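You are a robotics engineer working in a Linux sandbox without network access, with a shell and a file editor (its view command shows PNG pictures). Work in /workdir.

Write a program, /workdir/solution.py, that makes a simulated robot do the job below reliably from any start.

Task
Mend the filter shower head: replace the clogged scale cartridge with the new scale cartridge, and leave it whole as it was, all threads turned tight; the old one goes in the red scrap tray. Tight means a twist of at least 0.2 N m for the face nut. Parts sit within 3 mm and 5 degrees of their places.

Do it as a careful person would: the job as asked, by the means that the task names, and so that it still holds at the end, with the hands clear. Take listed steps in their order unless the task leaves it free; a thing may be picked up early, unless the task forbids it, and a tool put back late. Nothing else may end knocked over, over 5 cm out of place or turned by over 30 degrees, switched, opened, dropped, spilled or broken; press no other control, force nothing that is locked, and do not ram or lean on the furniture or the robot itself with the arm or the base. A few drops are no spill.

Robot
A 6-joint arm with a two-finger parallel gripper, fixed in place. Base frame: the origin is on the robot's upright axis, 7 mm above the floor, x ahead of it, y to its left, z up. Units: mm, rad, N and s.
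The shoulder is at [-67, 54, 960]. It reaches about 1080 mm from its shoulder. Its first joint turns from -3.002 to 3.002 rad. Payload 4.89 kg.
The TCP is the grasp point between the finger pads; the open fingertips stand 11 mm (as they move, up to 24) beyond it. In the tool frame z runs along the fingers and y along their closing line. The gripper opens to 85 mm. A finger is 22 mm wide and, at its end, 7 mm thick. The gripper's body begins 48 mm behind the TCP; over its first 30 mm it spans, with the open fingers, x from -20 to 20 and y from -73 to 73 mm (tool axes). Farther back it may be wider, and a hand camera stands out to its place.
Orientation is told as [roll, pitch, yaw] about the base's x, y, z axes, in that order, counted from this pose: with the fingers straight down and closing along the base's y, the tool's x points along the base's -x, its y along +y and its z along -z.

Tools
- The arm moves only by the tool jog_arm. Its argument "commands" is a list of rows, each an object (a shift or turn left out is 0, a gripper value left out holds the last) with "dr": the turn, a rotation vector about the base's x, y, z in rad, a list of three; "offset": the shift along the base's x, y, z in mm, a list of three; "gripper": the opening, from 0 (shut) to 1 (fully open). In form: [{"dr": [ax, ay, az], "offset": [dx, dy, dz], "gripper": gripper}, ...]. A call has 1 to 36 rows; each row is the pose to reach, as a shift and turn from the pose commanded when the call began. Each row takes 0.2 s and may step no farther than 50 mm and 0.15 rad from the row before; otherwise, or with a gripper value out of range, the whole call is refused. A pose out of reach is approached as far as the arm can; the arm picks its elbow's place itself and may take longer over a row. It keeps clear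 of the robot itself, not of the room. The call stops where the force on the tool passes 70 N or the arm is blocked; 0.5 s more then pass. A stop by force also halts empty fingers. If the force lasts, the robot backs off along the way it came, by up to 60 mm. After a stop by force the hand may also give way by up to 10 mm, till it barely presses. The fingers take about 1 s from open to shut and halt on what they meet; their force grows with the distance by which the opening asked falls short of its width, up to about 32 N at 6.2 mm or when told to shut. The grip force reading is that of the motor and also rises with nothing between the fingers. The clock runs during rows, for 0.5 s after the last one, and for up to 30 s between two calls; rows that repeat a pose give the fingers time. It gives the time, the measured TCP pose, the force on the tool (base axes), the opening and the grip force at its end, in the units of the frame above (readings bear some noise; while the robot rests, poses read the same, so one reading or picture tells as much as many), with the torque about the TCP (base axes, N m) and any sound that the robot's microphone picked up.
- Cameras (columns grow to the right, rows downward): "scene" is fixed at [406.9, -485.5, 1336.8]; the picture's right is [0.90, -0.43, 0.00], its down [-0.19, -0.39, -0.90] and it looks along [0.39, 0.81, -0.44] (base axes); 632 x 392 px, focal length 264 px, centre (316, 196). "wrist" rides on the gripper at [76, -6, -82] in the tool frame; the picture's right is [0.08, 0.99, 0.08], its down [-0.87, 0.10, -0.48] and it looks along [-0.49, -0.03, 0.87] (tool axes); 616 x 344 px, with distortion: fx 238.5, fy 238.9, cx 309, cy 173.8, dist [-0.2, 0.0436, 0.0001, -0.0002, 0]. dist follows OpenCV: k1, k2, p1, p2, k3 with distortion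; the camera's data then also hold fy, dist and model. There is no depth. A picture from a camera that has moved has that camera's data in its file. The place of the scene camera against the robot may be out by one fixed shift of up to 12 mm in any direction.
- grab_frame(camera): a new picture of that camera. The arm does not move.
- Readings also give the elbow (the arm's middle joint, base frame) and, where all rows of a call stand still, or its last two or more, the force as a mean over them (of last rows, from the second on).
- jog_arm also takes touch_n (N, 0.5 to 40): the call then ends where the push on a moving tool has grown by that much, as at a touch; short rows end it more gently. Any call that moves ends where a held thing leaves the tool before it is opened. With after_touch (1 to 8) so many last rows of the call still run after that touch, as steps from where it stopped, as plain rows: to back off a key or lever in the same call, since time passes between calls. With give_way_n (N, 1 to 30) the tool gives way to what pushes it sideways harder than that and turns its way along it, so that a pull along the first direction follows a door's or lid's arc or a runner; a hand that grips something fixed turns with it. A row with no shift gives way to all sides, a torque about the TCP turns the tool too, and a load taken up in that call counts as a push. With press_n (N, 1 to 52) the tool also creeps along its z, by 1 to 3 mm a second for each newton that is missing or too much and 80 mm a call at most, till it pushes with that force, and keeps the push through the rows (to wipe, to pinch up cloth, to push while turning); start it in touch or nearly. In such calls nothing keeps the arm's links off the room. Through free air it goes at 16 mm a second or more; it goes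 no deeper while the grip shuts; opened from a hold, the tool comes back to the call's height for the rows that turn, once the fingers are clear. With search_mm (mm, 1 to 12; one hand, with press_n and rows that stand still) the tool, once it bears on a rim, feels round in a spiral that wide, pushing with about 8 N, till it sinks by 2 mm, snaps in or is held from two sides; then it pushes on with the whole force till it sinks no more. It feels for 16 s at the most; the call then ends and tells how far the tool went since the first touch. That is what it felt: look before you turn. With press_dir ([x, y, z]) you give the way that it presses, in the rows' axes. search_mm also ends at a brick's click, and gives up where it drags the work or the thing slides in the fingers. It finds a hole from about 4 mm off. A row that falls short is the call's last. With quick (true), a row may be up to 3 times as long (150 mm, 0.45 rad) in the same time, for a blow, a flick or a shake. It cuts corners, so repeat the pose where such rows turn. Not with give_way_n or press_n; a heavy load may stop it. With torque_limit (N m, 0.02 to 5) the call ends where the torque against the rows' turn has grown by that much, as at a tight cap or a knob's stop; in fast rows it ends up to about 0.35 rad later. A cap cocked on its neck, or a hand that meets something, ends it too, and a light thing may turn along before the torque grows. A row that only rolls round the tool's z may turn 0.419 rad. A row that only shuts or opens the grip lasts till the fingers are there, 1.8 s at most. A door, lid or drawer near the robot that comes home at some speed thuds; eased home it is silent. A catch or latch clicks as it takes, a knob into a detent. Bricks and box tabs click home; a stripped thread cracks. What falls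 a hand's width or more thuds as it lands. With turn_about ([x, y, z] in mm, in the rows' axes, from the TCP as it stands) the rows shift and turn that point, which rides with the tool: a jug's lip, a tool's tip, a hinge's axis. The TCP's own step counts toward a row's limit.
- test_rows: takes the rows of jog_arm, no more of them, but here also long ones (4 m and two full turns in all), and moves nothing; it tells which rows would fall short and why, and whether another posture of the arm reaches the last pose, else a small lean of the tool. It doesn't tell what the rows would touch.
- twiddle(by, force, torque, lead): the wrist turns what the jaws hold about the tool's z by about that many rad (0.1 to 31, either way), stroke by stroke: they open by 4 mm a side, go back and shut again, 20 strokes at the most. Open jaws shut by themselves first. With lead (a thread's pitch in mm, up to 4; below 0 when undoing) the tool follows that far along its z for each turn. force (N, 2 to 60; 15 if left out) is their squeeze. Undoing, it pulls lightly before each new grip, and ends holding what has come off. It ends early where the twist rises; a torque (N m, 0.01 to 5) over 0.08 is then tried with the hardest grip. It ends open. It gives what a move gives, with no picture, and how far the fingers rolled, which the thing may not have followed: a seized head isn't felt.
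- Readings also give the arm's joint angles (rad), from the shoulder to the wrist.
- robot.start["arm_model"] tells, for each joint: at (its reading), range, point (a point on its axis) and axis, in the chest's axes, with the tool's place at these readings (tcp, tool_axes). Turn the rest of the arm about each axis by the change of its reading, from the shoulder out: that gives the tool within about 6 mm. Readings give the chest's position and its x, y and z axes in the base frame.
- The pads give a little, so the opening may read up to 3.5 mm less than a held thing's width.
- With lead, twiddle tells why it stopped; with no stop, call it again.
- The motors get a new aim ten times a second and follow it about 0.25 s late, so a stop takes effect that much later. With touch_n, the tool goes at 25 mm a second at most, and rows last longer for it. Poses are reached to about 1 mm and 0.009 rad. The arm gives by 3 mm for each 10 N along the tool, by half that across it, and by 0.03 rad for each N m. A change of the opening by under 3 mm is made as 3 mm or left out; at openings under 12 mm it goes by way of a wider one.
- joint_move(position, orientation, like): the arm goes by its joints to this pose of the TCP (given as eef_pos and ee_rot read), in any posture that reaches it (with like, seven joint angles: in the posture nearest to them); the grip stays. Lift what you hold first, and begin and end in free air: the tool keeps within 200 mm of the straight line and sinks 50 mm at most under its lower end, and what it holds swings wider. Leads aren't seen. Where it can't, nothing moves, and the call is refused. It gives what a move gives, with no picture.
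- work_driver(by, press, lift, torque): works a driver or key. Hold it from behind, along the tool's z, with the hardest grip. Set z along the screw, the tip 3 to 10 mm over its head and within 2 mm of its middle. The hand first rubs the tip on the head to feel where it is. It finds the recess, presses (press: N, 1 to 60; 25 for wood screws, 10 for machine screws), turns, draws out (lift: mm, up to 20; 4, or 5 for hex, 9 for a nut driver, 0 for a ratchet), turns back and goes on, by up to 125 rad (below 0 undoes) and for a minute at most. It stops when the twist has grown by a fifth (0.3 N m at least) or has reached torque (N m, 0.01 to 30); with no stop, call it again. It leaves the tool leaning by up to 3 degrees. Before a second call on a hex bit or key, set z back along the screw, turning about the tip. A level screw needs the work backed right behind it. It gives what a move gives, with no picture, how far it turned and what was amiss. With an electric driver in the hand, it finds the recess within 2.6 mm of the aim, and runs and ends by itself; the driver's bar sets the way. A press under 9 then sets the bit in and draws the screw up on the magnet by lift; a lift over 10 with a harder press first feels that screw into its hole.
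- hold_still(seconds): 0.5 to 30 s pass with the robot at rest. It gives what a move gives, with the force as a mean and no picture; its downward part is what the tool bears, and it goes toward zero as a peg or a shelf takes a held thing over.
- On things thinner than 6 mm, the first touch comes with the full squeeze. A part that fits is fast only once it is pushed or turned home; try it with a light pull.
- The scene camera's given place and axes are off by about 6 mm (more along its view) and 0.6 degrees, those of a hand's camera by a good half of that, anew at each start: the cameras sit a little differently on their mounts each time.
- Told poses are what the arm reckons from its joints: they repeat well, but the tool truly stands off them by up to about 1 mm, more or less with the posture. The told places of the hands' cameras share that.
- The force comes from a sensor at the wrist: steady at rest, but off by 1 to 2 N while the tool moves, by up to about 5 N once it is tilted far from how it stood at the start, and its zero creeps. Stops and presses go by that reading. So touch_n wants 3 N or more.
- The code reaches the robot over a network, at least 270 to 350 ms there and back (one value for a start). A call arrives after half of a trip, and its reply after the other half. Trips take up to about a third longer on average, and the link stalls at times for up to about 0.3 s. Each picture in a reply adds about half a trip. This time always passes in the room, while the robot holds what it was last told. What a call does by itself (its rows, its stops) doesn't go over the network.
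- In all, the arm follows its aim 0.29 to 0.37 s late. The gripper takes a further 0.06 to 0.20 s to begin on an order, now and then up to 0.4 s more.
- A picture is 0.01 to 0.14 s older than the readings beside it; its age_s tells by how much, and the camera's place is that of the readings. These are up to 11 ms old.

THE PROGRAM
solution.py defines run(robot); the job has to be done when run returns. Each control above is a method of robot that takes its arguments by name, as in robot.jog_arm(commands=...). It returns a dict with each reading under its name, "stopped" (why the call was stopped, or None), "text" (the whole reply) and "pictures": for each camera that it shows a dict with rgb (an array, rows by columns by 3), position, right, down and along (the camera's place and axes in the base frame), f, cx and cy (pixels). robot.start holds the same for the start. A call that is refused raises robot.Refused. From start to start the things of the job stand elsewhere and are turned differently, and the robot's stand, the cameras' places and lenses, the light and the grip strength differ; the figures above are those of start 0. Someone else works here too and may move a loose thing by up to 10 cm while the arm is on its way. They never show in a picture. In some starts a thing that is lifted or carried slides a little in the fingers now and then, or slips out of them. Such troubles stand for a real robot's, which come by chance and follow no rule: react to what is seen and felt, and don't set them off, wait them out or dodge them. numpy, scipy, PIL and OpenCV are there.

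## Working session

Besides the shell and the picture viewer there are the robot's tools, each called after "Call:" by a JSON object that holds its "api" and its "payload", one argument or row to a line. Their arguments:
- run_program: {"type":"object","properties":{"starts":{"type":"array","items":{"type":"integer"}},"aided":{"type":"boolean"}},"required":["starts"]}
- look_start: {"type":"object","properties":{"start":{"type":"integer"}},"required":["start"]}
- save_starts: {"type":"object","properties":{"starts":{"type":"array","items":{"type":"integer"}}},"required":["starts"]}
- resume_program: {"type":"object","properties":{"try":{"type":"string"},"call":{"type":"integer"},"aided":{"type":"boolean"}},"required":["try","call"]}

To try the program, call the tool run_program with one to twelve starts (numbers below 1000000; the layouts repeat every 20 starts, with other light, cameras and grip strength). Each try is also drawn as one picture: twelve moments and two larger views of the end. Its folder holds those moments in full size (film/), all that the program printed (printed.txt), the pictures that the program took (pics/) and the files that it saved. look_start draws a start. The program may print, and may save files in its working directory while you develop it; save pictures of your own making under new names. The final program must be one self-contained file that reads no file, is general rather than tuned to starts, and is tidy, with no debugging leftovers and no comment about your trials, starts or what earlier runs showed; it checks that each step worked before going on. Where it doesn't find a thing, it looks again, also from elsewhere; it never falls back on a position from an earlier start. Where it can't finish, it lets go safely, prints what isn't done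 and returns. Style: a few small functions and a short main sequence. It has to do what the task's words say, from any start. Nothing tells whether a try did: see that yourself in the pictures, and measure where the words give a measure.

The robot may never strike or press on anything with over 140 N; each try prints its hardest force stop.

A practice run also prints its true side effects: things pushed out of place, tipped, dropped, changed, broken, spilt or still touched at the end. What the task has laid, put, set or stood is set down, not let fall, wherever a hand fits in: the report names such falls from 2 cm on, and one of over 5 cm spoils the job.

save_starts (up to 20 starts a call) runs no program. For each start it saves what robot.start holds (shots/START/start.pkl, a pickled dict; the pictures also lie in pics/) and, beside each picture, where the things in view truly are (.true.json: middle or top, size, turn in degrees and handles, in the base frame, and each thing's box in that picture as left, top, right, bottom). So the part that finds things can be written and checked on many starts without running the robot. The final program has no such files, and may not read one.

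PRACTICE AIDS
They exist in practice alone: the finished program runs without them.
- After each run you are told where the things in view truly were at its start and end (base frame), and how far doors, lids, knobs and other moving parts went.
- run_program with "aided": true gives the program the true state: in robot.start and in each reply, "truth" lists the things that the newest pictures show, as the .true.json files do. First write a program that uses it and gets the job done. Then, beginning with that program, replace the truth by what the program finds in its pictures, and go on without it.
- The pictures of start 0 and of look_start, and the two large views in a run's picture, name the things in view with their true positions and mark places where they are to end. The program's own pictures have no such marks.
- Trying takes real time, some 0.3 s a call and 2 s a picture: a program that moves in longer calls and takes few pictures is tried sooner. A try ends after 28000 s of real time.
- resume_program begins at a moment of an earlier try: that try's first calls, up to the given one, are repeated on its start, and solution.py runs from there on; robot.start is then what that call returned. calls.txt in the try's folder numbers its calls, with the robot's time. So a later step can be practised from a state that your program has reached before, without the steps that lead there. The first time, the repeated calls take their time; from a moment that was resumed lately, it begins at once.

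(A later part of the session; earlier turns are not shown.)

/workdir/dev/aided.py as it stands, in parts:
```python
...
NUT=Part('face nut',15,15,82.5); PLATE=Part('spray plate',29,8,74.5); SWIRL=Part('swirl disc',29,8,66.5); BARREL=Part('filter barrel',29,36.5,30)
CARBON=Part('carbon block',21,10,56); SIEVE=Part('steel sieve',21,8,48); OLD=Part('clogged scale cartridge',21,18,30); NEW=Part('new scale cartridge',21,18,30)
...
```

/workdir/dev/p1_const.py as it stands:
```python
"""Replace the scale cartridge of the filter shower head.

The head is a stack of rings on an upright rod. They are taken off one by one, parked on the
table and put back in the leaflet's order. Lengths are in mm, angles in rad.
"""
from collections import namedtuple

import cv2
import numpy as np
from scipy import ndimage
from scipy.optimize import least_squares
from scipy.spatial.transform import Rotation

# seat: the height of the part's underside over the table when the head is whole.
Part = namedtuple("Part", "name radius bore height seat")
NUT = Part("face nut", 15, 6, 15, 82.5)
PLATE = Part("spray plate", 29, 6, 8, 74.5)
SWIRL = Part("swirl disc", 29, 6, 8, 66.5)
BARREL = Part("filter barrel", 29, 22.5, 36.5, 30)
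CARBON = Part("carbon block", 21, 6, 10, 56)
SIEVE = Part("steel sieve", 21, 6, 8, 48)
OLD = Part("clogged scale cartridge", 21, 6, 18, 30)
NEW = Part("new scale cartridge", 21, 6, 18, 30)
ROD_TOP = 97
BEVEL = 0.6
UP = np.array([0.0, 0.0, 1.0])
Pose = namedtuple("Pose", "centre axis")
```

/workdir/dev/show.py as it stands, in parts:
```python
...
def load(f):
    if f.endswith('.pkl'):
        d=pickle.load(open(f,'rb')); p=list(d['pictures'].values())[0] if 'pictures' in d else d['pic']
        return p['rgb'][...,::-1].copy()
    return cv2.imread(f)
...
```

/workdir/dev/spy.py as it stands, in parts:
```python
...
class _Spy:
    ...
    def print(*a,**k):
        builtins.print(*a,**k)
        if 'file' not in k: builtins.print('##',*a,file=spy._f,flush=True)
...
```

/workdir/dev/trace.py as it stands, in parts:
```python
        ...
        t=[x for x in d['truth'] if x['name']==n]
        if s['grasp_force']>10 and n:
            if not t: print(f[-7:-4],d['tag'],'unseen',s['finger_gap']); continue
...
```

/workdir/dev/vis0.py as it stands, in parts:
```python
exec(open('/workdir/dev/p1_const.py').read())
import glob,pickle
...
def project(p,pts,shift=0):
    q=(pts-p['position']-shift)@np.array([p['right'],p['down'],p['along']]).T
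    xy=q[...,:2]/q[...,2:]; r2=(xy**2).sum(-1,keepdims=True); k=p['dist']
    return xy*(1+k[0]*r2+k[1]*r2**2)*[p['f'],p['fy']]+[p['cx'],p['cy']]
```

View /workdir/dev/v1.png

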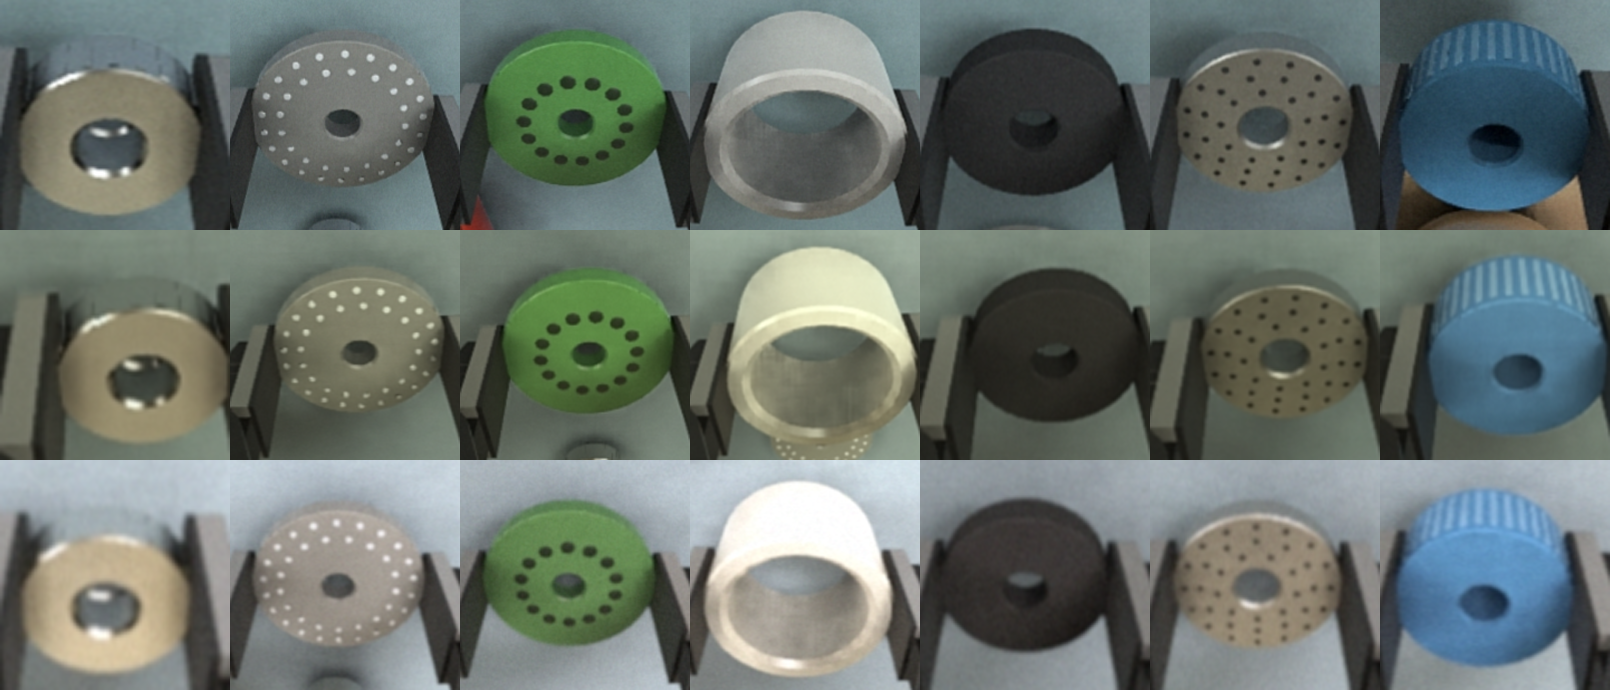

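View /workdir/dev/v2.png

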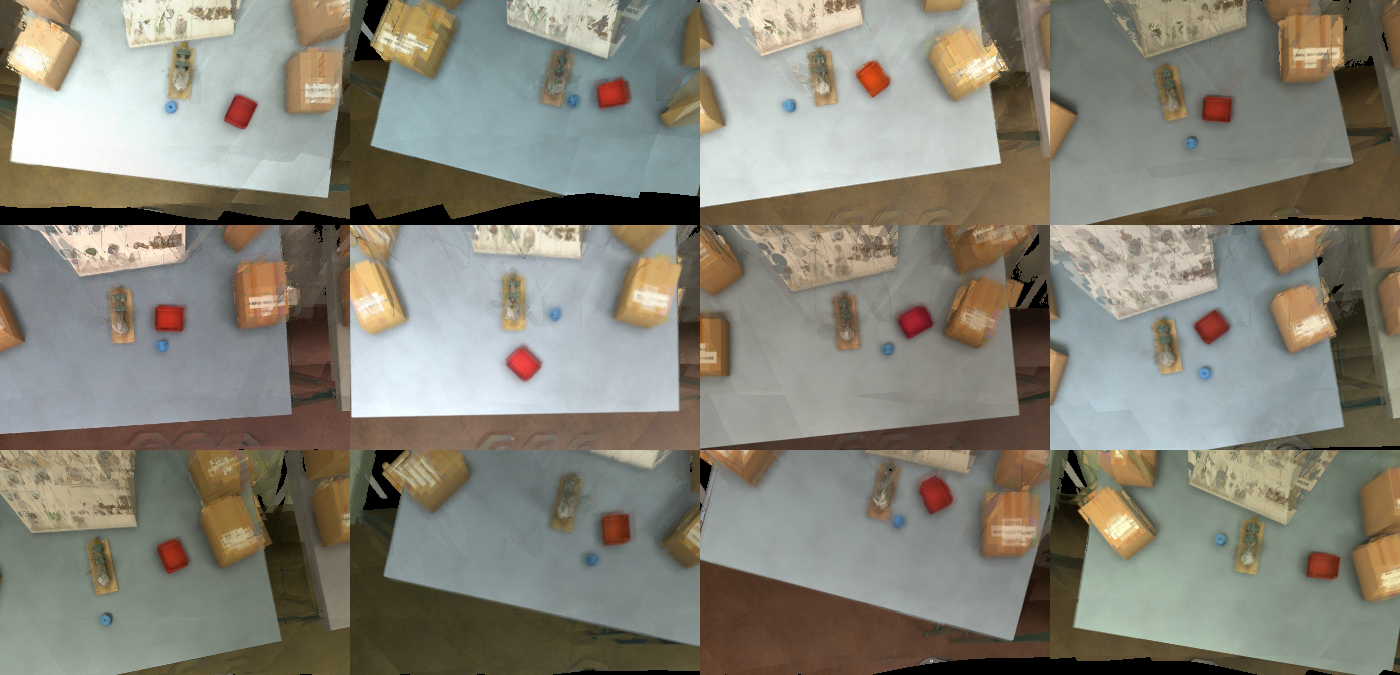

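```bash
cd /workdir; cat > dev/p2_view.py <<'EOF'


# ---------------------------------------------------------------- geometry

def unit(v):
    return v / (np.linalg.norm(v, axis=-1, keepdims=True) + 1e-12)


def distance(a, b):
    """Distance seen from above."""
    return np.linalg.norm(np.asarray(a)[..., :2] - np.asarray(b)[..., :2], axis=-1)


def at_height(xy, z):
    xy = np.asarray(xy, float)[..., :2]
    return np.concatenate([xy, np.full(xy.shape[:-1] + (1,), z)], axis=-1)


def disc(xy, radius, step):
    """Grid points within a radius of xy."""
    line = np.arange(-(radius // step), radius // step + 1) * step
    grid = np.stack(np.meshgrid(line, line), axis=-1).reshape(-1, 2)
    return grid[np.hypot(*grid.T) <= radius] + np.asarray(xy)[:2]


def spokes(axis, count):
    """Unit vectors evenly spread round an axis."""
    first = unit(np.cross(axis, [0.6, 0.5, -0.62]))
    angle = np.arange(count)[:, None] * 2 * np.pi / count
    return np.cos(angle) * first + np.sin(angle) * np.cross(axis, first)


def tilt_of(axis):
    return np.arccos(min(1.0, abs(axis[2])))


def tip_reach(gap):
    """How far the fingertips stand beyond the TCP at this opening."""
    return np.interp(gap, [20, 30, 42, 50, 58, 66, 75, 85], [24, 23.5, 22.2, 20.9, 19.3, 17.3, 14.7, 10.8])


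def hand_blocks(gap):
    """Corners of the fingers, knuckles and palm about the TCP; z is up, the camera lies toward -x."""
    half, tip = gap / 2, -tip_reach(gap)
    levels = [[(11, half, half + 8, tip), (11, half, half + 15, tip + 40)],
              [(19, half + 2, half + 26, tip + 36), (20, 5, half + 45, 52)],
              [(20, 0, 73, 48), (20, 0, 73, 60)]]
    return [np.array([[x * deep, side * y, z] for deep, inner, outer, z in block
                      for x in (-1, 1) for y in (inner, outer)])
            for block in levels for side in (-1, 1)]


# ---------------------------------------------------------------- pictures

class View:
    """A wrist picture. mount is the correction (shift, turn) of the camera's place on the hand."""

    def __init__(self, picture, tcp, rot, gap, mount):
        self.picture, self.tcp, self.rot, self.gap = picture, tcp, rot, gap
        self.remount(mount)
        self.rgb = cv2.GaussianBlur(np.float32(picture["rgb"]), (0, 0), 0.9)
        grey = self.rgb.mean(axis=2, keepdims=True)
        self.vivid = grey + 2.5 * (self.rgb - grey)
        dx, dy = (cv2.Sobel(self.vivid, cv2.CV_32F, *way, scale=1 / 8) for way in ((1, 0), (0, 1)))
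        power = (dx * dx + dy * dy).sum(axis=2)
        self.grain = np.percentile(power, 40) + 0.3
        doubled = np.dstack([(dx * dx - dy * dy).sum(axis=2), (2 * dx * dy).sum(axis=2)])
        self.edges = np.float32(doubled / (power + 6 * self.grain)[..., None])
        self.slope = np.sqrt(power) / (grey[..., 0] + 40)
        self.open = np.ones(power.shape, np.float32)
        for block in hand_blocks(gap):
            self.hide(tcp + rot.apply(block))

    def remount(self, mount):
        picture = self.picture
        self.origin = picture["position"] + self.rot.apply(mount[:3])
        turn = Rotation.from_rotvec(self.rot.apply(mount[3:]))
        self.axes = turn.apply([picture["right"], picture["down"], picture["along"]])

    def hide(self, corners):
        cv2.fillConvexPoly(self.open, cv2.convexHull(np.int32(self.project(corners).round())), 0)

    def project(self, points):
        picture = self.picture
        local = (points - self.origin) @ self.axes.T
        xy = np.clip(local[..., :2] / np.maximum(local[..., 2:], 1), -3, 3)
        r2 = (xy * xy).sum(axis=-1, keepdims=True)
        k1, k2 = picture["dist"][:2]
        return xy * (1 + k1 * r2 + k2 * r2 * r2) * [picture["f"], picture["fy"]] + [picture["cx"], picture["cy"]]

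    def sample(self, image, pixels):
        """Interpolated values of an image of this view; 0 outside it."""
        where = [pixels[..., 1], pixels[..., 0]]
        if image.ndim == 2:
            return ndimage.map_coordinates(image, where, order=1)
        return np.stack([self.sample(layer, pixels) for layer in np.moveaxis(image, 2, 0)], axis=-1)

    def outline(self, part, centres, axis, count=48):
        """Pixels, normals and visibility of a ring's face, bore and far rim, for one or many centres."""
        centres = np.asarray(centres)[..., None, :]
        out = spokes(axis, count)
        facing = unit(self.origin - centres) @ axis
        face = np.sign(facing)[..., None] * axis * (part.height / 2 - BEVEL)
        points = centres + np.concatenate(
            [face + part.radius * out, face + part.bore * out[::2], part.radius * out - face], axis=-2)
        out = np.concatenate([out, out[::2], out])
        pixels = self.project(points)
        normals = unit(self.project(points + 0.1 * np.cross(axis, out)) - pixels)[..., ::-1] * [1, -1]
        side = (unit(self.origin - points) * out).sum(axis=-1) > 0.05
        kind = np.repeat([0, 1, 2], [count, count // 2, count])
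        shown = (side & (kind != 1)) | ((abs(facing) > 0.25) & (kind != 2))
        return pixels, normals, shown & (self.sample(self.open, pixels) > 0.99)


def match(views, part, centres, axis=UP, count=32):
    """How well the pictures' edges follow a part's outline at each centre: 0 for clutter, up to 1."""
    total, weight = 0.0, count / 4
    for view in views:
        pixels, normals, shown = view.outline(part, centres, axis, count)
        nx, ny = normals[..., 0], normals[..., 1]
        edges = view.sample(view.edges, pixels)
        total += (shown * (edges[..., 0] * (nx * nx - ny * ny) + edges[..., 1] * 2 * nx * ny)).sum(axis=-1)
        weight += shown.sum(axis=-1)
    return total / weight


def edge_gaps(view, part, pose, width):
    """Find the edges near an outline; returns a function that gives a pose's distances to them."""
    pixels, normals, shown = view.outline(part, *pose, 96)
    steps = np.arange(-width - 1, width + 1.01, 0.25)
    profile = view.sample(view.vivid, pixels[:, None] + steps[:, None] * normals[:, None])
    power = (ndimage.gaussian_filter1d(profile, 2, axis=1, order=1, mode="nearest") ** 2).sum(axis=2) * 16
    peaks = (power == ndimage.maximum_filter1d(power, 5, axis=1)) & (abs(steps) <= width)
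    power = power * peaks
    best = np.argmax(power * np.exp(-2 * (steps / width) ** 2), axis=1)
    power = power[np.arange(len(best)), best]
    weight = shown * power / (power + 15 * view.grain)
    found = pixels + steps[best, None] * normals
    return lambda other: weight * ((view.outline(part, *other, 96)[0] - found) * normals).sum(axis=1)


def refine(views, part, pose, freedom):
    """Fit a pose to the edges, in as many of x, y, z and the two tilts as freedom says."""
    def moved(change):
        change = np.pad(change, (0, 5 - freedom))
        return Pose(pose.centre + change[:3], unit(pose.axis + change[3:] @ spokes(pose.axis, 4)[:2] / 30))

    change = np.zeros(freedom)
    for width in (3, 2, 1.5):
        gaps = [edge_gaps(view, part, moved(change), width) for view in views]
        change = least_squares(lambda c: np.concatenate([gap(moved(c)) for gap in gaps] + [0.1 * c]),
                               change, loss="cauchy", f_scale=0.5, xtol=1e-3, ftol=1e-4).x
    return moved(change)
EOF
cat > dev/data.py <<'EOF'
import glob,pickle,time,os,sys
for _f in sorted(glob.glob('/workdir/dev/p[0-9]_*.py')): exec(compile(open(_f).read(),_f,'exec'))
np.set_printoptions(precision=2,suppress=True,linewidth=200)
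PARTS={p.name:p for p in (NUT,PLATE,SWIRL,BARREL,CARBON,SIEVE,OLD,NEW)}
def shots(R): return [dict(pickle.load(open(f,'rb')),file=f) for f in sorted(glob.glob(R+'/s*.pkl'))]
def mk(d,mount=np.zeros(6)):
    s=d['state']; return View(d['pic'],np.array(s['eef_pos']),Rotation.from_euler('xyz',s['ee_rot']),s['finger_gap'],mount)
def tru(d,n):
    t=[t for t in d['truth'] if t['name']==n]; return t[0] if t else None
def draw(v,items=(),crop=None,size=300):
    K=4; im=cv2.resize(v.picture['rgb'][...,::-1],None,fx=K,fy=K,interpolation=cv2.INTER_CUBIC)
    cs,_=cv2.findContours(cv2.resize(np.uint8(v.open<.5),None,fx=K,fy=K),cv2.RETR_LIST,cv2.CHAIN_APPROX_SIMPLE); cv2.drawContours(im,cs,-1,(0,255,255),2)
    for part,pose in items:
        px,n,sh=v.outline(part,*pose,48)
        for p in px[sh]: cv2.circle(im,tuple(np.int32((p+.5)*K)),2 if crop is not None else 3,(0,0,255),-1)
    if crop is None: return cv2.resize(im,(616,344),interpolation=cv2.INTER_AREA)
    c=(px.min(0)+px.max(0))/2; k=int(np.ptp(px,axis=0).max()*crop*K)
    return cv2.resize(cv2.getRectSubPix(im,(k,k),tuple((c+.5)*K)),(size,size),interpolation=cv2.INTER_AREA)
def sheet(ims,cols,out='/workdir/dev/v1.png'):
    ims=list(ims)
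    while len(ims)%cols: ims.append(ims[0]*0)
    cv2.imwrite(out,np.vstack([np.hstack(ims[i:i+cols]) for i in range(0,len(ims),cols)]))
def table_z(R):
    import re
    for l in open(R+'/log.txt'):
        if 'TOUCH' in l:
            return float(re.search(r'\[.*?, .*?, (.*?)\]',l).group(1))-tip_reach(float(re.search(r' g (\S+)',l).group(1)))-82.5
RUNS=sorted(glob.glob('/workdir/runs/00[78]_*'))
EOF
python3 - <<'EOF'
exec(open('/workdir/dev/data.py').read())
ims=[]
for R in RUNS:
    D=shots(R); Z=table_z(R); H=np.array(tru(D[7],'spray plate')['centre'])
    t=time.time(); out=[]
    for d in D[6:10]:
        v=mk(d); g=disc(H,12,1); 
        c=np.concatenate([at_height(g,Z+78.5+dz) for dz in (-6,-3,0,3,6)])
        s=match([v],PLATE,c); p=refine([v],PLATE,Pose(c[s.argmax()],UP),3)
        out.append(f"{s.max():.2f} {v.rot.inv().apply(p.centre-[*H[:2],Z+78.5])}")
    ims.append(draw(v,[(PLATE,p)],1.3,280))
    print(R[-7:],*out,round(time.time()-t,1))
sheet(ims[:10],5)
sheet([draw(mk(D[i])) for i in (3,10,13,14)],2,'dev/v2.png')
EOF
```

```text
_start1 0.50 [ 2.69  0.15 -4.44] 0.57 [ 2.49  0.42 -2.73] 0.49 [-2.52  0.37  1.52] 0.55 [-2.01 -0.01  2.36] 0.5
_start6 0.49 [-4.92 -0.53  7.85] 0.56 [-3.23 -0.67  5.35] 0.56 [-6.29 -0.85  8.98] 0.55 [-3.22 -0.25  4.89] 0.4
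start10 0.50 [-2.16 -1.58  2.43] 0.62 [-2.72 -1.34  4.63] 0.56 [-6.63 -1.74  8.17] 0.61 [-6.45 -1.54  8.54] 0.4
start11 0.52 [-3.18 -4.28  3.66] 0.58 [-1.41 -3.32  1.16] 0.58 [-5.49 -3.29  4.72] 0.57 [-5.09 -3.41  4.16] 0.4
start12 0.49 [ 0.1  -2.72 -1.34] 0.56 [ 3.18 -1.65 -5.54] 0.51 [-1.52 -1.62 -1.77] 0.57 [-0.91 -2.17 -1.62] 0.4
start13 0.54 [-1.13 -2.32  5.8 ] 0.61 [ 1.31 -0.7   0.84] 0.56 [-3.91 -3.18  5.05] 0.55 [-2.67 -2.37  5.68] 0.4
start14 0.52 [-0.63 -2.98  6.44] 0.60 [ 2.37 -3.13  2.68] 0.56 [-1.75 -2.03  7.08] 0.57 [-2.56 -2.06  7.98] 0.4
_start2 0.50 [-8.28 -0.19  2.96] 0.58 [-5.56 -2.4  -1.93] 0.55 [-7.08  0.01  2.28] 0.62 [-9.05 -0.09  1.96] 0.4
_start3 0.51 [-2.    0.09  3.47] 0.62 [ 0.7  -0.52 -1.35] 0.61 [-2.4   0.15  3.5 ] 0.62 [-3.2   0.82  3.13] 0.4
_start4 0.48 [-8.17 -0.51  5.63] 0.53 [-7.93 -0.15  4.52] 0.54 [-8.37 -0.8   4.83] 0.56 [-7.73 -0.49  4.15] 0.4
_start5 0.52 [-5.13 -1.17  9.79] 0.58 [-3.39  0.36  9.44] 0.51 [-7.63 -0.34  9.82] 0.54 [-4.98 -1.86  9.7 ] 0.4
_start7 0.51 [-2.65  5.02  6.66] 0.59 [-0.2   4.87  1.4 ] 0.59 [-3.68  3.42  6.49] 0.58 [0.49 4.69 2.13] 0.4
_start8 0.50 [-2.68  1.08  0.47] 0.59 [-0.54  0.15 -3.44] 0.56 [-2.74  0.62  0.79] 0.59 [-4.19  1.43  1.55] 0.4
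_start9 0.51 [-2.86  1.37 -6.61] 0.58 [-0.29  1.93 -7.46] 0.57 [-3.97 -0.19 -2.49] 0.56 [-3.64  0.9  -2.58] 0.4
```

View /workdir/dev/v1.png

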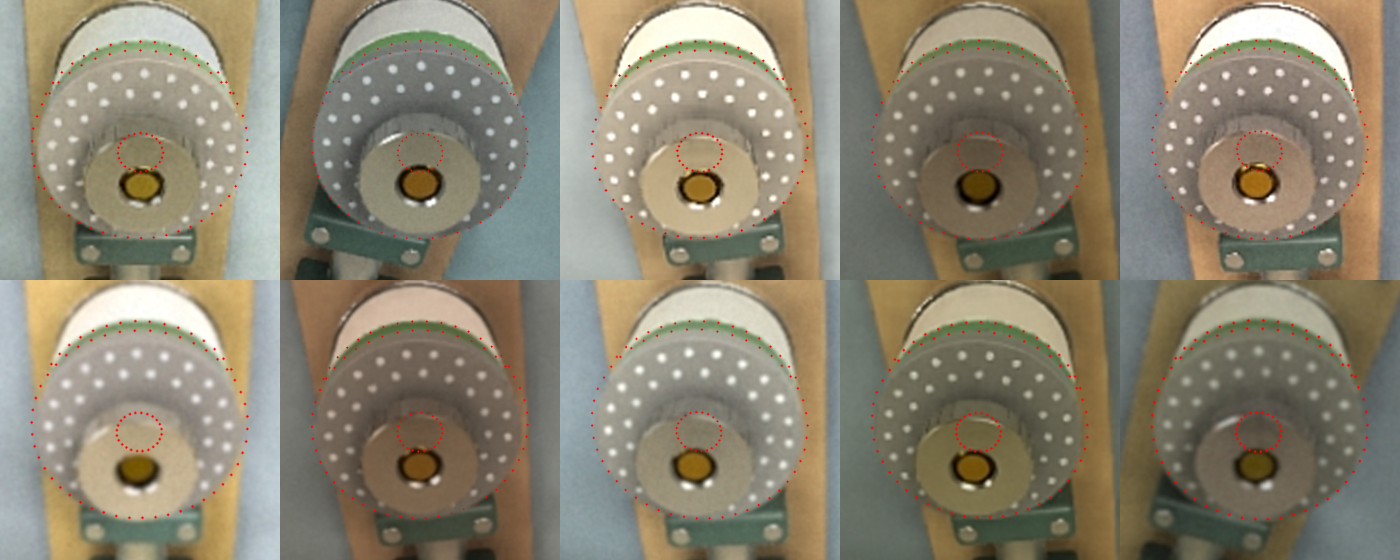

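View /workdir/dev/v2.png

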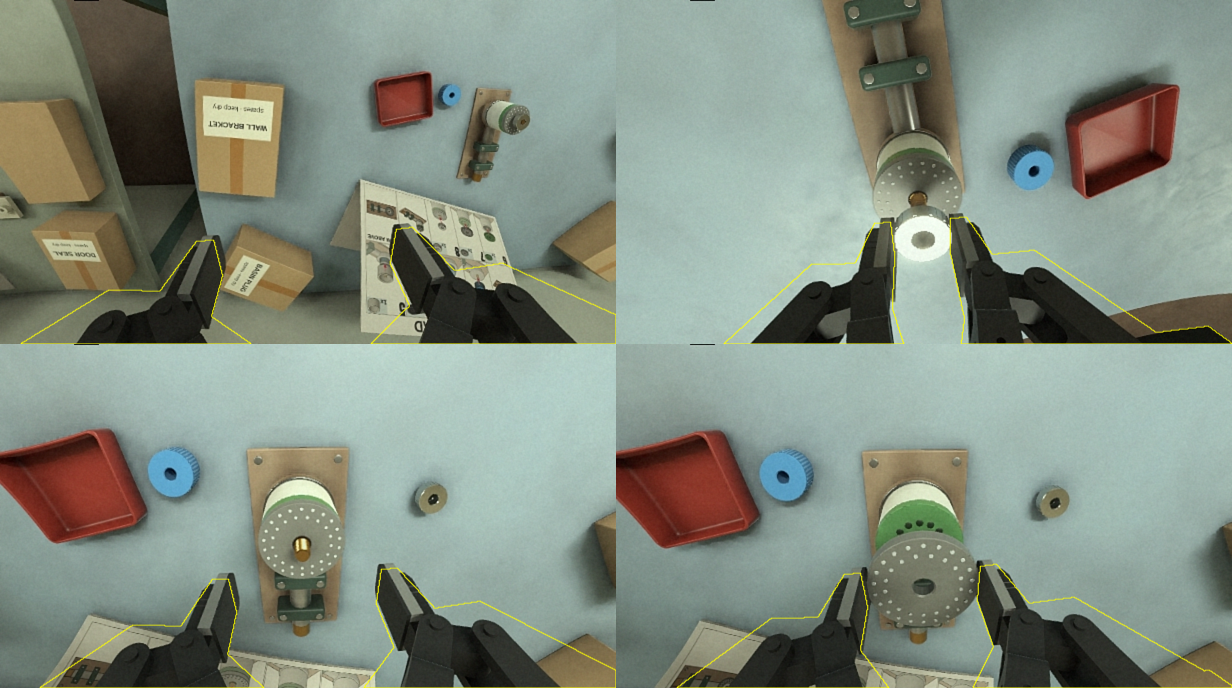

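```bash
cd /workdir; python3 - <<'EOF'
import re
s=open('dev/p1_const.py').read()
s=s[:s.index('# seat:')]+'''# A part shows as circles (radius, level along its axis, kind). A BORE is seen with the face,
# a FLANK where the side faces the camera, a RIM in both cases.
RIM, BORE, FLANK = range(3)
Part = namedtuple("Part", "name radius height seat circles")
Pose = namedtuple("Pose", "centre axis")


def ring(name, radius, height, seat, bore=6.0, bevel=0.8):
    """A part of the stack; seat is the height of its underside over the table when it is fitted."""
    level = height / 2 - bevel
    return Part(name, radius, height, seat, ((radius, level, RIM), (bore, level, BORE), (radius, -level, FLANK)))


NUT = ring("face nut", 15, 15, 82.5)
PLATE = ring("spray plate", 29, 8, 74.5)
SWIRL = ring("swirl disc", 29, 8, 66.5)
BARREL = ring("filter barrel", 29, 36.5, 30, bore=22.5)
CARBON = ring("carbon block", 21, 10, 56)
SIEVE = ring("steel sieve", 21, 8, 48)
OLD = ring("clogged scale cartridge", 21, 18, 30)
NEW = ring("new scale cartridge", 21, 18, 30)
HEAD = Part("shower head", 29, 0, 0, ((29, 81.7, RIM), (29, 74.5, FLANK), (29, 66.5, FLANK)))
ROD_TOP = 97
UP = np.array([0.0, 0.0, 1.0])
'''
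open('dev/p1_const.py','w').write(s)
s=open('dev/p2_view.py').read()
a=s.index('    def outline'); b=s.index('def match')
s=s[:a]+'''    def outline(self, part, centres, axis, count):
        """Pixels, normals and visibility of a part's circles, for one centre or many."""
        rims = [spokes(axis, count if radius > 10 else count // 2) for radius, _, _ in part.circles]
        radius, level, kind = np.repeat(part.circles, [len(rim) for rim in rims], axis=0).T
        out, centres = np.concatenate(rims), np.asarray(centres)[..., None, :]
        facing = unit(self.origin - centres) @ axis
        points = centres + radius[:, None] * out + (np.sign(facing) * level)[..., None] * axis
        pixels = self.project(points)
        normals = unit(self.project(points + 0.1 * np.cross(axis, out)) - pixels)[..., ::-1] * [1, -1]
        side = (unit(self.origin - points) * out).sum(axis=-1) > 0.05
        shown = (side & (kind != BORE)) | ((abs(facing) > 0.25) & (kind != FLANK))
        return pixels, normals, shown & (self.sample(self.open, pixels) > 0.99)


'''+s[b:]
s=s.replace('''    levels = [[(11, half, half + 8, tip), (11, half, half + 15, tip + 40)],
              [(19, half + 2, half + 26, tip + 36), (20, 5, half + 45, 52)],''','''    levels = [[(11, half, half + 8, tip), (12, half, half + 16, tip + 40)],
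              [(17, half + 2, half + 28, tip + 38), (20, 5, half + 40, 52)],''')
s=s.replace('''        cv2.fillConvexPoly(self.open, cv2.convexHull(np.int32(self.project(corners).round())), 0)
''','''        hull = cv2.convexHull(np.int32(self.project(corners).round()))
        cv2.fillPoly(self.open, [hull], 0)
''')
s+='''

def calibrate(views, xy, table):
    """Fit the camera's mount and the rod's place together to pictures of the whole head."""
    def poses(guess):
        for view in views:
            view.remount(guess[:6] * [1, 1, 1, 0.002, 0.002, 0.002])
        foot = at_height(xy + guess[6:8], table)
        return {HEAD: Pose(foot, UP), NUT: Pose(foot + (NUT.seat + NUT.height / 2 + 1 + guess[8]) * UP, UP)}

    def misfit(guess):
        now = poses(guess)
        return np.concatenate([gap(now[part]) for part, gap in gaps] + [0.3 * guess])

    def offsets(guess):
        top = poses(guess)[HEAD].centre + NUT.seat * UP
        return np.concatenate([view.project(top) - pixel for view, pixel in zip(views, seen)] + [0.3 * guess])

    grid = disc(xy, 14, 0.8)
    seen = [view.project(at_height(grid[head_match([view], grid, table).argmax()], table + NUT.seat)) for view in views]
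    guess = least_squares(offsets, np.zeros(9), loss="soft_l1").x
    for width in (3, 2.5, 2, 1.5):
        gaps = [(part, edge_gaps(view, part, pose, width)) for part, pose in poses(guess).items() for view in views]
        guess = least_squares(misfit, guess, loss="cauchy", f_scale=0.5, xtol=1e-3, ftol=1e-4).x
    return guess[:6] * [1, 1, 1, 0.002, 0.002, 0.002], poses(guess)[NUT].centre


def head_match(views, places, table):
    nut = at_height(places, table + NUT.seat + NUT.height / 2 + 1)
    return (match(views, HEAD, at_height(places, table)) + match(views, NUT, nut)) / 2
'''
open('dev/p2_view.py','w').write(s)
EOF
cat > dev/t_cal.py <<'EOF'
exec(open('/workdir/dev/data.py').read())
ims=[]; cal={}
for R in RUNS:
    D=shots(R); Z=table_z(R); H=np.array(tru(D[7],'face nut')['centre'])
    t=time.time(); V=[mk(d) for d in D[:10]]
    V=[v for v in V if v.sample(v.open,v.project(at_height(disc(H,45,10),Z+80))).min()>.9]
    m,c=calibrate(V,H[:2]+[3,-2],Z); cal[R]=(m,c,Z)
    ims.append(draw(V[-1],[(NUT,Pose(c,UP)),(HEAD,Pose(at_height(c,Z),UP))],1.3,280))
    print(R[-7:],len(V),m[:3],m[3:]*1000,c-H,head_match(V,c,Z).round(2),round(time.time()-t,1))
sheet(ims[:10],5); pickle.dump(cal,open('/workdir/dev/cal.pkl','wb'))
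EOF
python3 dev/t_cal.py
```

```text
_start1 8 [-2.19 -0.85  2.28] [-1.5  -1.89  6.95] [ 0.21 -0.69  0.37] 0.66 1.5
_start6 8 [ 2.71 -0.25 -5.89] [ 3.49 -3.26  4.2 ] [ 0.    0.13 -0.17] 0.64 1.8
start10 9 [ 2.26  0.79 -5.25] [ 4.2  -4.87  0.93] [ 0.24 -0.2   0.02] 0.69 1.9
start11 9 [ 1.95  2.25 -1.72] [ 6.22  0.07 -0.47] [-0.19 -0.47 -0.61] 0.69 1.6
start12 9 [-1.84  1.57  5.48] [ 2.37  3.57 -3.85] [ 0.02 -0.81 -0.54] 0.62 1.7
start13 8 [-0.6   2.2  -1.15] [-3.5  -0.45  1.15] [ 1.18 -0.76  0.76] 0.72 1.6
start14 9 [-1.72  2.51 -3.38] [-1.3   2.57  3.11] [-0.5  -0.12 -0.54] 0.69 1.8
_start2 9 [4.16 0.9  1.28] [ 0.41 -1.51  4.42] [-1.06  1.11 -1.06] 0.67 1.7
_start3 8 [-1.   -0.35  0.79] [1.55 0.9  3.56] [-0.2   0.64 -0.4 ] 0.72 1.5
_start4 8 [ 4.29 -0.94 -1.96] [ 8.4  -5.37  1.84] [ 0.36 -0.23 -0.47] 0.59 1.6
_start5 6 [ 5.35  0.27 -9.93] [-7.58 -0.23  6.76] [ 0.49 -2.1   0.23] 0.66 1.4
_start7 9 [-0.17 -4.94 -2.41] [ 4.13 -1.43  0.98] [0.65 0.43 0.11] 0.71 1.6
_start8 8 [-0.37 -1.38  2.86] [ 3.26 -0.75  7.05] [-0.13  0.86  1.2 ] 0.72 1.5
_start9 9 [-0.82  0.04  5.83] [-6.04 -8.74 -0.92] [ 0.94  0.29 -0.14] 0.66 1.8
```

View /workdir/dev/v1.png

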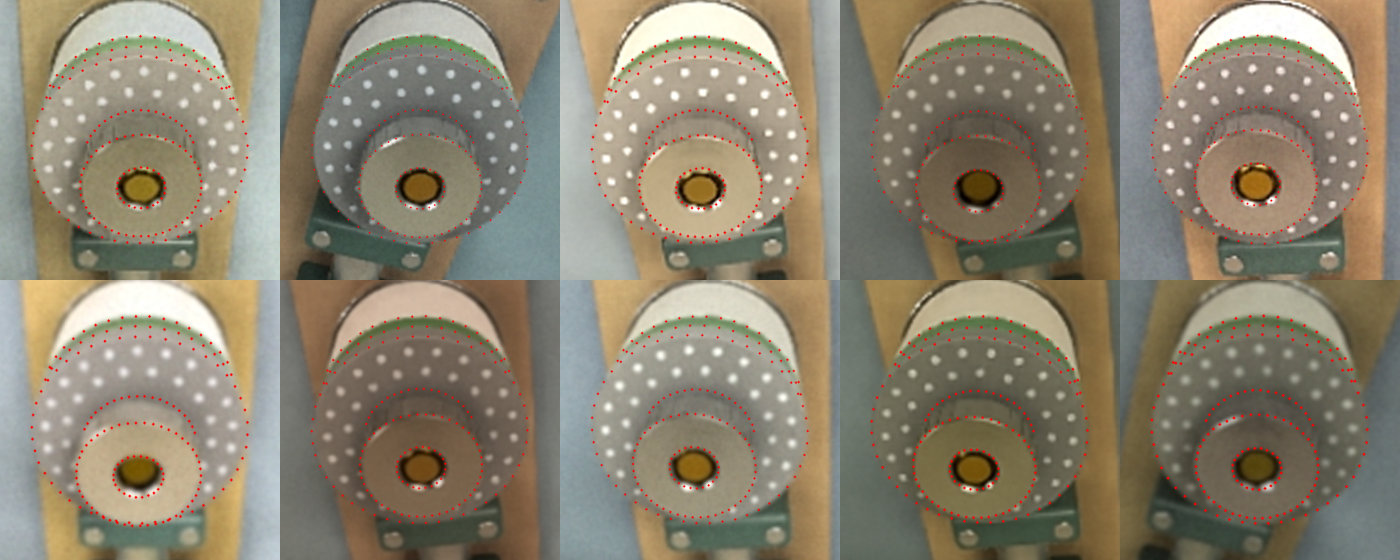

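```bash
cd /workdir; cat > dev/t_hand.py <<'EOF'
exec(open('/workdir/dev/data.py').read())
import re
cal=pickle.load(open('/workdir/dev/cal.pkl','rb')); res={}; worst=[]
def in_hand(v,part,exp):
    g=np.mgrid[-6:6.1:1,-1:1.1:1,-5:5.1:1].reshape(3,-1).T
    c=v.tcp+v.rot.apply(g+exp); ax=v.rot.apply(UP); s=match([v],part,c,ax)
    p3=refine([v],part,Pose(c[s.argmax()],ax),3); p5=refine([v],part,p3,5)
    return p3,p5
for R in RUNS:
    if R[-2:] in('t4','t5','10','12','14'): continue
    m,c,Z=cal[R]; D=shots(R); L={int(l.split()[0]):l for l in open(R+'/log.txt') if l[0]!='#'}
    P=lambda n:np.array(eval(re.search(r'\[.*?\]',L[n]).group(0)))
    for i,d in enumerate(D):
        k,n=d['tag'].split(':'); n=n.replace('_',' '); num=int(d['file'][-7:-4])
        if not n or d['state']['grasp_force']<10: continue
        part=PARTS[n]; v=mk(d,m); t=tru(d,n)
        if k=='down':
            if part is NUT or part is OLD: continue
            off=at_height(c,Z+part.seat+part.height/2)-P(num-4)
        else:
            ps=[]
            for dd in D[i-2:i]:
                vv=mk(dd,m); g=at_height(disc(tru(dd,n)['centre'],6,1),Z+part.height/2); s=match([vv],part,g)
                ps.append((refine([vv],part,Pose(g[s.argmax()],UP),2).centre,s.max()))
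            res.setdefault((n,'table'),[]).append([*(ps[0][0]-ps[1][0])[:2],ps[0][1],ps[1][1]])
            off=ps[1][0]-P(num-2)
        p3,p5=in_hand(v,part,np.array([0,0,off[2]]))
        e3=p3.centre-v.tcp-off; e5=p5.centre-v.tcp-off; sc=match([v],part,*p3)
        res.setdefault((n,k),[]).append([e3[0],(p3.centre-v.tcp)[1],e3[2],e5[0],*np.degrees(v.rot.inv().apply(p5.axis)[:2]),sc])
        worst.append((abs(e3[0]),draw(v,[(part,p3)],1.25,230)))
for k in sorted(res):
    a=np.array(res[k]); print(k[0][:8],k[1],a.mean(0)[:-1],a.std(0)[:-1],'min',a.min(0)[-2 if k[1]=='table' else -1:])
worst.sort(key=lambda x:-x[0]); print([round(w[0],1) for w in worst[:12]]); sheet([w[1] for w in worst[:12]],6)
EOF
time python3 dev/t_hand.py
```

```text
carbon b down [-0.52  0.2   0.45 -0.35 -0.41  0.19] [0.39 0.44 0.4  0.32 0.28 0.32] min [0.6]
carbon b pick [-0.26  0.19  0.52 -0.08 -0.46  0.21] [0.23 0.3  0.27 0.23 0.2  0.23] min [0.6]
carbon b table [ 0.07 -0.04  0.78] [0.21 0.26 0.02] min [0.76 0.71]
face nut pick [ 1.62  0.13 -1.06  2.75 -1.67  0.43] [1.22 0.34 1.35 2.62 2.08 0.9 ] min [0.41]
face nut table [ 0.08 -0.17  0.75] [0.18 0.15 0.04] min [0.67 0.68]
filter b down [ 1.45  0.14 -3.25  1.36  0.44  0.02] [0.45 0.39 0.56 0.32 0.24 0.42] min [0.5]
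filter b pick [ 1.58  0.02 -2.99  1.38  0.44 -0.19] [0.66 0.37 1.13 0.57 0.33 0.53] min [0.52]
filter b table [ 0.03 -0.1   0.85] [0.17 0.17 0.03] min [0.79 0.69]
new scal pick [-0.53  0.17  0.94 -0.34 -0.64  0.56] [0.66 0.56 0.35 0.61 1.11 0.85] min [0.62]
new scal table [ 0.07 -0.04  0.84] [0.29 0.24 0.01] min [0.83 0.74]
spray pl down [-0.61  0.04  0.35 -0.3  -0.55  0.09] [0.3  0.24 1.06 0.32 0.31 0.28] min [0.67]
spray pl pick [-0.36  0.16  0.7  -0.3  -0.12  0.11] [0.24 0.2  0.34 0.35 0.23 0.23] min [0.68]
spray pl table [ 0.02 -0.11  0.8 ] [0.36 0.25 0.02] min [0.76 0.76]
steel si down [-0.74  0.24  0.72 -0.63 -0.21  0.05] [0.25 0.33 0.22 0.28 0.47 0.21] min [0.62]
steel si pick [-0.61  0.12  1.21 -0.44 -0.28 -0.06] [0.25 0.29 0.55 0.26 0.22 0.26] min [0.62]
steel si table [ 0.27 -0.2   0.8 ] [0.26 0.21 0.01] min [0.78 0.75]
swirl di down [-0.42  0.28  1.23 -0.19 -0.42  0.09] [0.26 0.31 2.24 0.25 0.36 0.26] min [0.71]
swirl di pick [-0.42  0.17  0.59 -0.18 -0.41  0.07] [0.16 0.28 0.3  0.19 0.33 0.18] min [0.74]
swirl di table [ 0.1  -0.05  0.85] [0.15 0.22 0.01] min [0.84 0.79]
[np.float64(2.9), np.float64(2.6), np.float64(2.4), np.float64(2.2), np.float64(2.2), np.float64(2.2), np.float64(2.0), np.float64(2.0), np.float64(2.0), np.float64(1.9), np.float64(1.9), np.float64(1.8)]
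real	0m17.211s
user	0m17.352s
sys	0m0.248s
```

View /workdir/dev/v1.png

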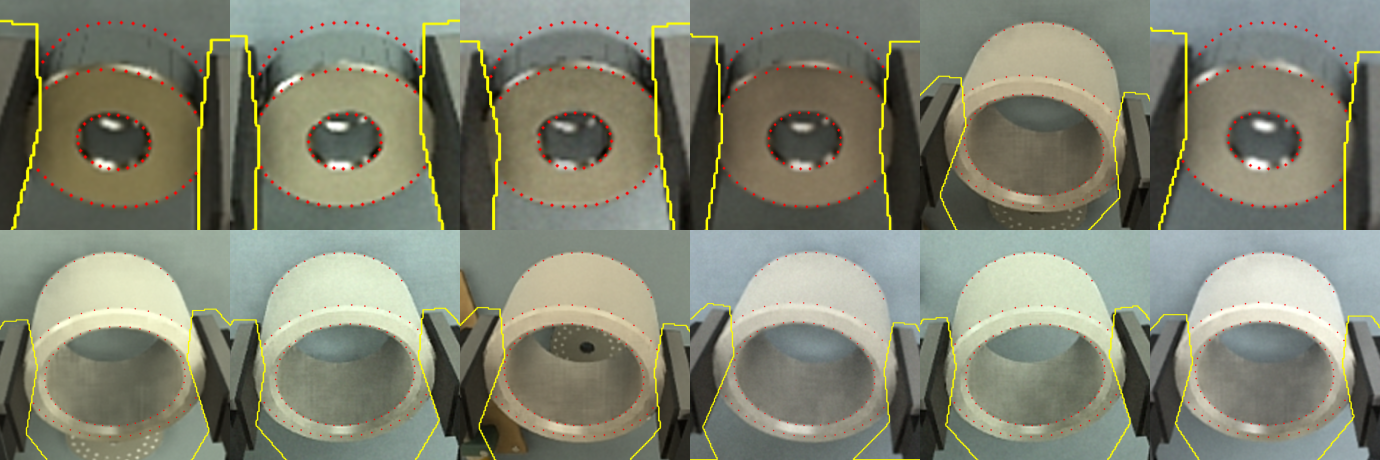

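```bash
cd /workdir; sed -i 's/(20, 5, half + 40, 52)/(20, half \/ 2 + 8, half + 40, 52)/' dev/p2_view.py; cat > dev/t_circ.py <<'EOF'
exec(open('/workdir/dev/data.py').read())
import re
cal=pickle.load(open('/workdir/dev/cal.pkl','rb'))
for part in (NUT,PLATE,SWIRL,BARREL,CARBON,SIEVE,NEW):
    G=[]
    for R in RUNS:
        if R[-2:] in('t4','t5','10','12','14'): continue
        m,c,Z=cal[R]; D=shots(R); L={int(l.split()[0]):l for l in open(R+'/log.txt') if l[0]!='#'}
        P=lambda n:np.array(eval(re.search(r'\[.*?\]',L[n]).group(0)))
        for i,d in enumerate(D):
            if d['tag']=='pick:'+part.name.replace(' ','_') and d['state']['grasp_force']>10:
                V=[mk(x,m) for x in D[i-2:i+1]]; num=int(d['file'][-7:-4])
                g=at_height(disc(tru(D[i-1],part.name)['centre'],6,1),Z+part.height/2); p=refine(V[:2],part,Pose(g[match(V[:2],part,g).argmax()],UP),2).centre
                p2=p+V[2].tcp-P(num-2)
                G.append((V,[p,p,p2]))
    b={NUT:1.5,BARREL:2}.get(part,.8); c0=np.array(part.circles); c0[:,1]=np.sign(c0[:,1])*(part.height/2-b)
    n=len(G); x=np.zeros(6+3*n)
    def P_(x): c=c0.copy(); c[:,:2]+=x[:6].reshape(3,2); return part._replace(circles=tuple(map(tuple,c)))
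    def pose(x,i,j): d=x[6+3*i:9+3*i]; return Pose(G[i][1][j]+G[i][0][j].rot.apply([d[0],d[1+(j==2)],0]),UP)
    for w in (3,2,1.5,1.5):
        E=[]
        for i,(V,_) in enumerate(G):
            for j,v in enumerate(V):
                f=edge_gaps(v,P_(x),pose(x,i,j),w); cl=dict(zip(f.__code__.co_freevars,[c.cell_contents for c in f.__closure__])); E.append((i,j,v,cl['weight'],cl['found'],cl['normals']))
        fun=lambda x:np.concatenate([wt*((v.outline(P_(x),*pose(x,i,j),96)[0]-fo)*no).sum(1) for i,j,v,wt,fo,no in E]+[0.3*x])
        r=least_squares(fun,x,loss='cauchy',f_scale=.5,max_nfev=8); x=r.x
    print(part.name,np.array(P_(x).circles)[:,:2].ravel(),'h/2',part.height/2,'dx',x[6::3].mean().round(2),'med',np.median(abs(r.fun[r.fun!=0])).round(2),flush=True)
EOF
time python3 dev/t_circ.py
```

```text
face nut [ 15.01   7.08   5.48   6.52  10.72 -18.1 ] h/2 7.5 dx -0.2 med 0.24
spray plate [28.82  4.    5.61  3.58 28.77 -3.28] h/2 4.0 dx -0.41 med 0.24
swirl disc [29.02  3.37  5.61  2.97 28.61 -4.54] h/2 4.0 dx -0.07 med 0.24
filter barrel [ 28.93  17.51  21.54  16.39  28.79 -17.1 ] h/2 18.25 dx -0.23 med 0.24
carbon block [21.01  4.6   5.63  4.27 20.84 -4.47] h/2 5.0 dx -0.13 med 0.23
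steel sieve [21.05  3.56  5.66  3.08 21.04 -3.25] h/2 4.0 dx -0.07 med 0.23
new scale cartridge [21.01  8.37  5.61  7.97 20.78 -9.49] h/2 9.0 dx -0.05 med 0.24
real	1m7.103s
user	1m20.200s
sys	0m1.055s
```

```bash
cd /workdir; python3 - <<'EOF'
s=open('dev/p1_const.py').read()
s=s.replace('bore=6.0, bevel=0.8','bore=5.6, bevel=1.0').replace('bore=22.5','bore=21.6, bevel=2.0')
s=s.replace('''    level = height / 2 - bevel
    return Part(name, radius, height, seat, ((radius, level, RIM), (bore, level, BORE), (radius, -level, FLANK)))''','''    level = (height - bevel) / 2
    circles = (radius, level, RIM), (bore, level - bevel / 2, BORE), (radius, -level, FLANK)
    return Part(name, radius, height, seat, circles)''').replace('81.7','82')
open('dev/p1_const.py','w').write(s)
EOF
python3 dev/t_cal.py | cut -c1-8,50-; python3 dev/t_hand.py | grep -v table | cut -c1-120
```

```text
_start1  [ 0.2  -0.69  0.36] 0.67 1.4
_start6  [-0.04  0.12 -0.21] 0.64 1.6
start10  [ 0.25 -0.22  0.15] 0.7 1.6
start11  [-0.15 -0.5  -1.05] 0.69 1.6
start12  [ 0.02 -0.8  -0.57] 0.62 1.6
start13  [ 1.21 -0.78  0.1 ] 0.72 1.4
start14  [-0.47 -0.13 -0.44] 0.69 1.8
_start2 1.05  1.11 -0.93] 0.68 1.7
_start3 0.23  0.66 -0.31] 0.73 1.6
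_start4  [ 0.33 -0.21 -0.67] 0.6 1.6
_start5  [ 0.46 -2.09 -0.11] 0.66 1.3
_start7  [ 0.64  0.44 -0.09] 0.72 1.6
_start8  [-0.15  0.85  0.81] 0.73 1.5
_start9  [0.95 0.26 0.12] 0.66 1.7
carbon b down [-0.13  0.23  0.1  -0.04 -0.22  0.21] [0.32 0.42 0.49 0.29 0.2  0.28] min [0.6]
carbon b pick [ 0.02  0.22  0.18  0.09 -0.19  0.26] [0.29 0.31 0.33 0.28 0.15 0.34] min [0.61]
face nut pick [ 0.05  0.2   0.36 -0.16 -0.45  0.31] [1.1  0.37 1.2  3.37 2.95 0.98] min [0.42]
filter b down [-0.2   0.04  0.32 -0.12 -0.42  0.04] [0.18 0.26 0.32 0.19 0.32 0.18] min [0.62]
filter b pick [-0.16  0.12  0.38 -0.05 -0.45  0.1 ] [0.13 0.33 0.27 0.17 0.16 0.1 ] min [0.7]
new scal pick [-0.31  0.19  0.64 -0.21 -0.21  0.07] [0.55 0.41 0.31 0.55 0.42 0.42] min [0.65]
spray pl down [-0.39  0.04  0.17 -0.09 -0.55  0.12] [0.24 0.26 1.05 0.28 0.21 0.19] min [0.69]
spray pl pick [-0.27  0.2   0.6  -0.15 -0.21  0.14] [0.28 0.2  0.36 0.31 0.16 0.21] min [0.69]
steel si down [-0.37  0.22  0.36  0.05 -0.86  0.16] [0.16 0.26 0.23 0.17 0.4  0.3 ] min [0.68]
steel si pick [-0.48  0.1   1.    0.09 -0.93 -0.11] [0.19 0.27 0.42 0.28 0.32 0.34] min [0.66]
swirl di down [-0.18  0.31  1.03  0.03 -0.41  0.13] [0.27 0.32 2.25 0.14 0.28 0.26] min [0.73]
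swirl di pick [-0.27  0.2   0.43 -0.02 -0.44  0.09] [0.16 0.29 0.29 0.14 0.28 0.17] min [0.76]
[np.float64(1.9), np.float64(1.6), np.float64(1.3), np.float64(1.0), np.float64(0.9), np.float64(0.8), np.float64(0.8), 
```

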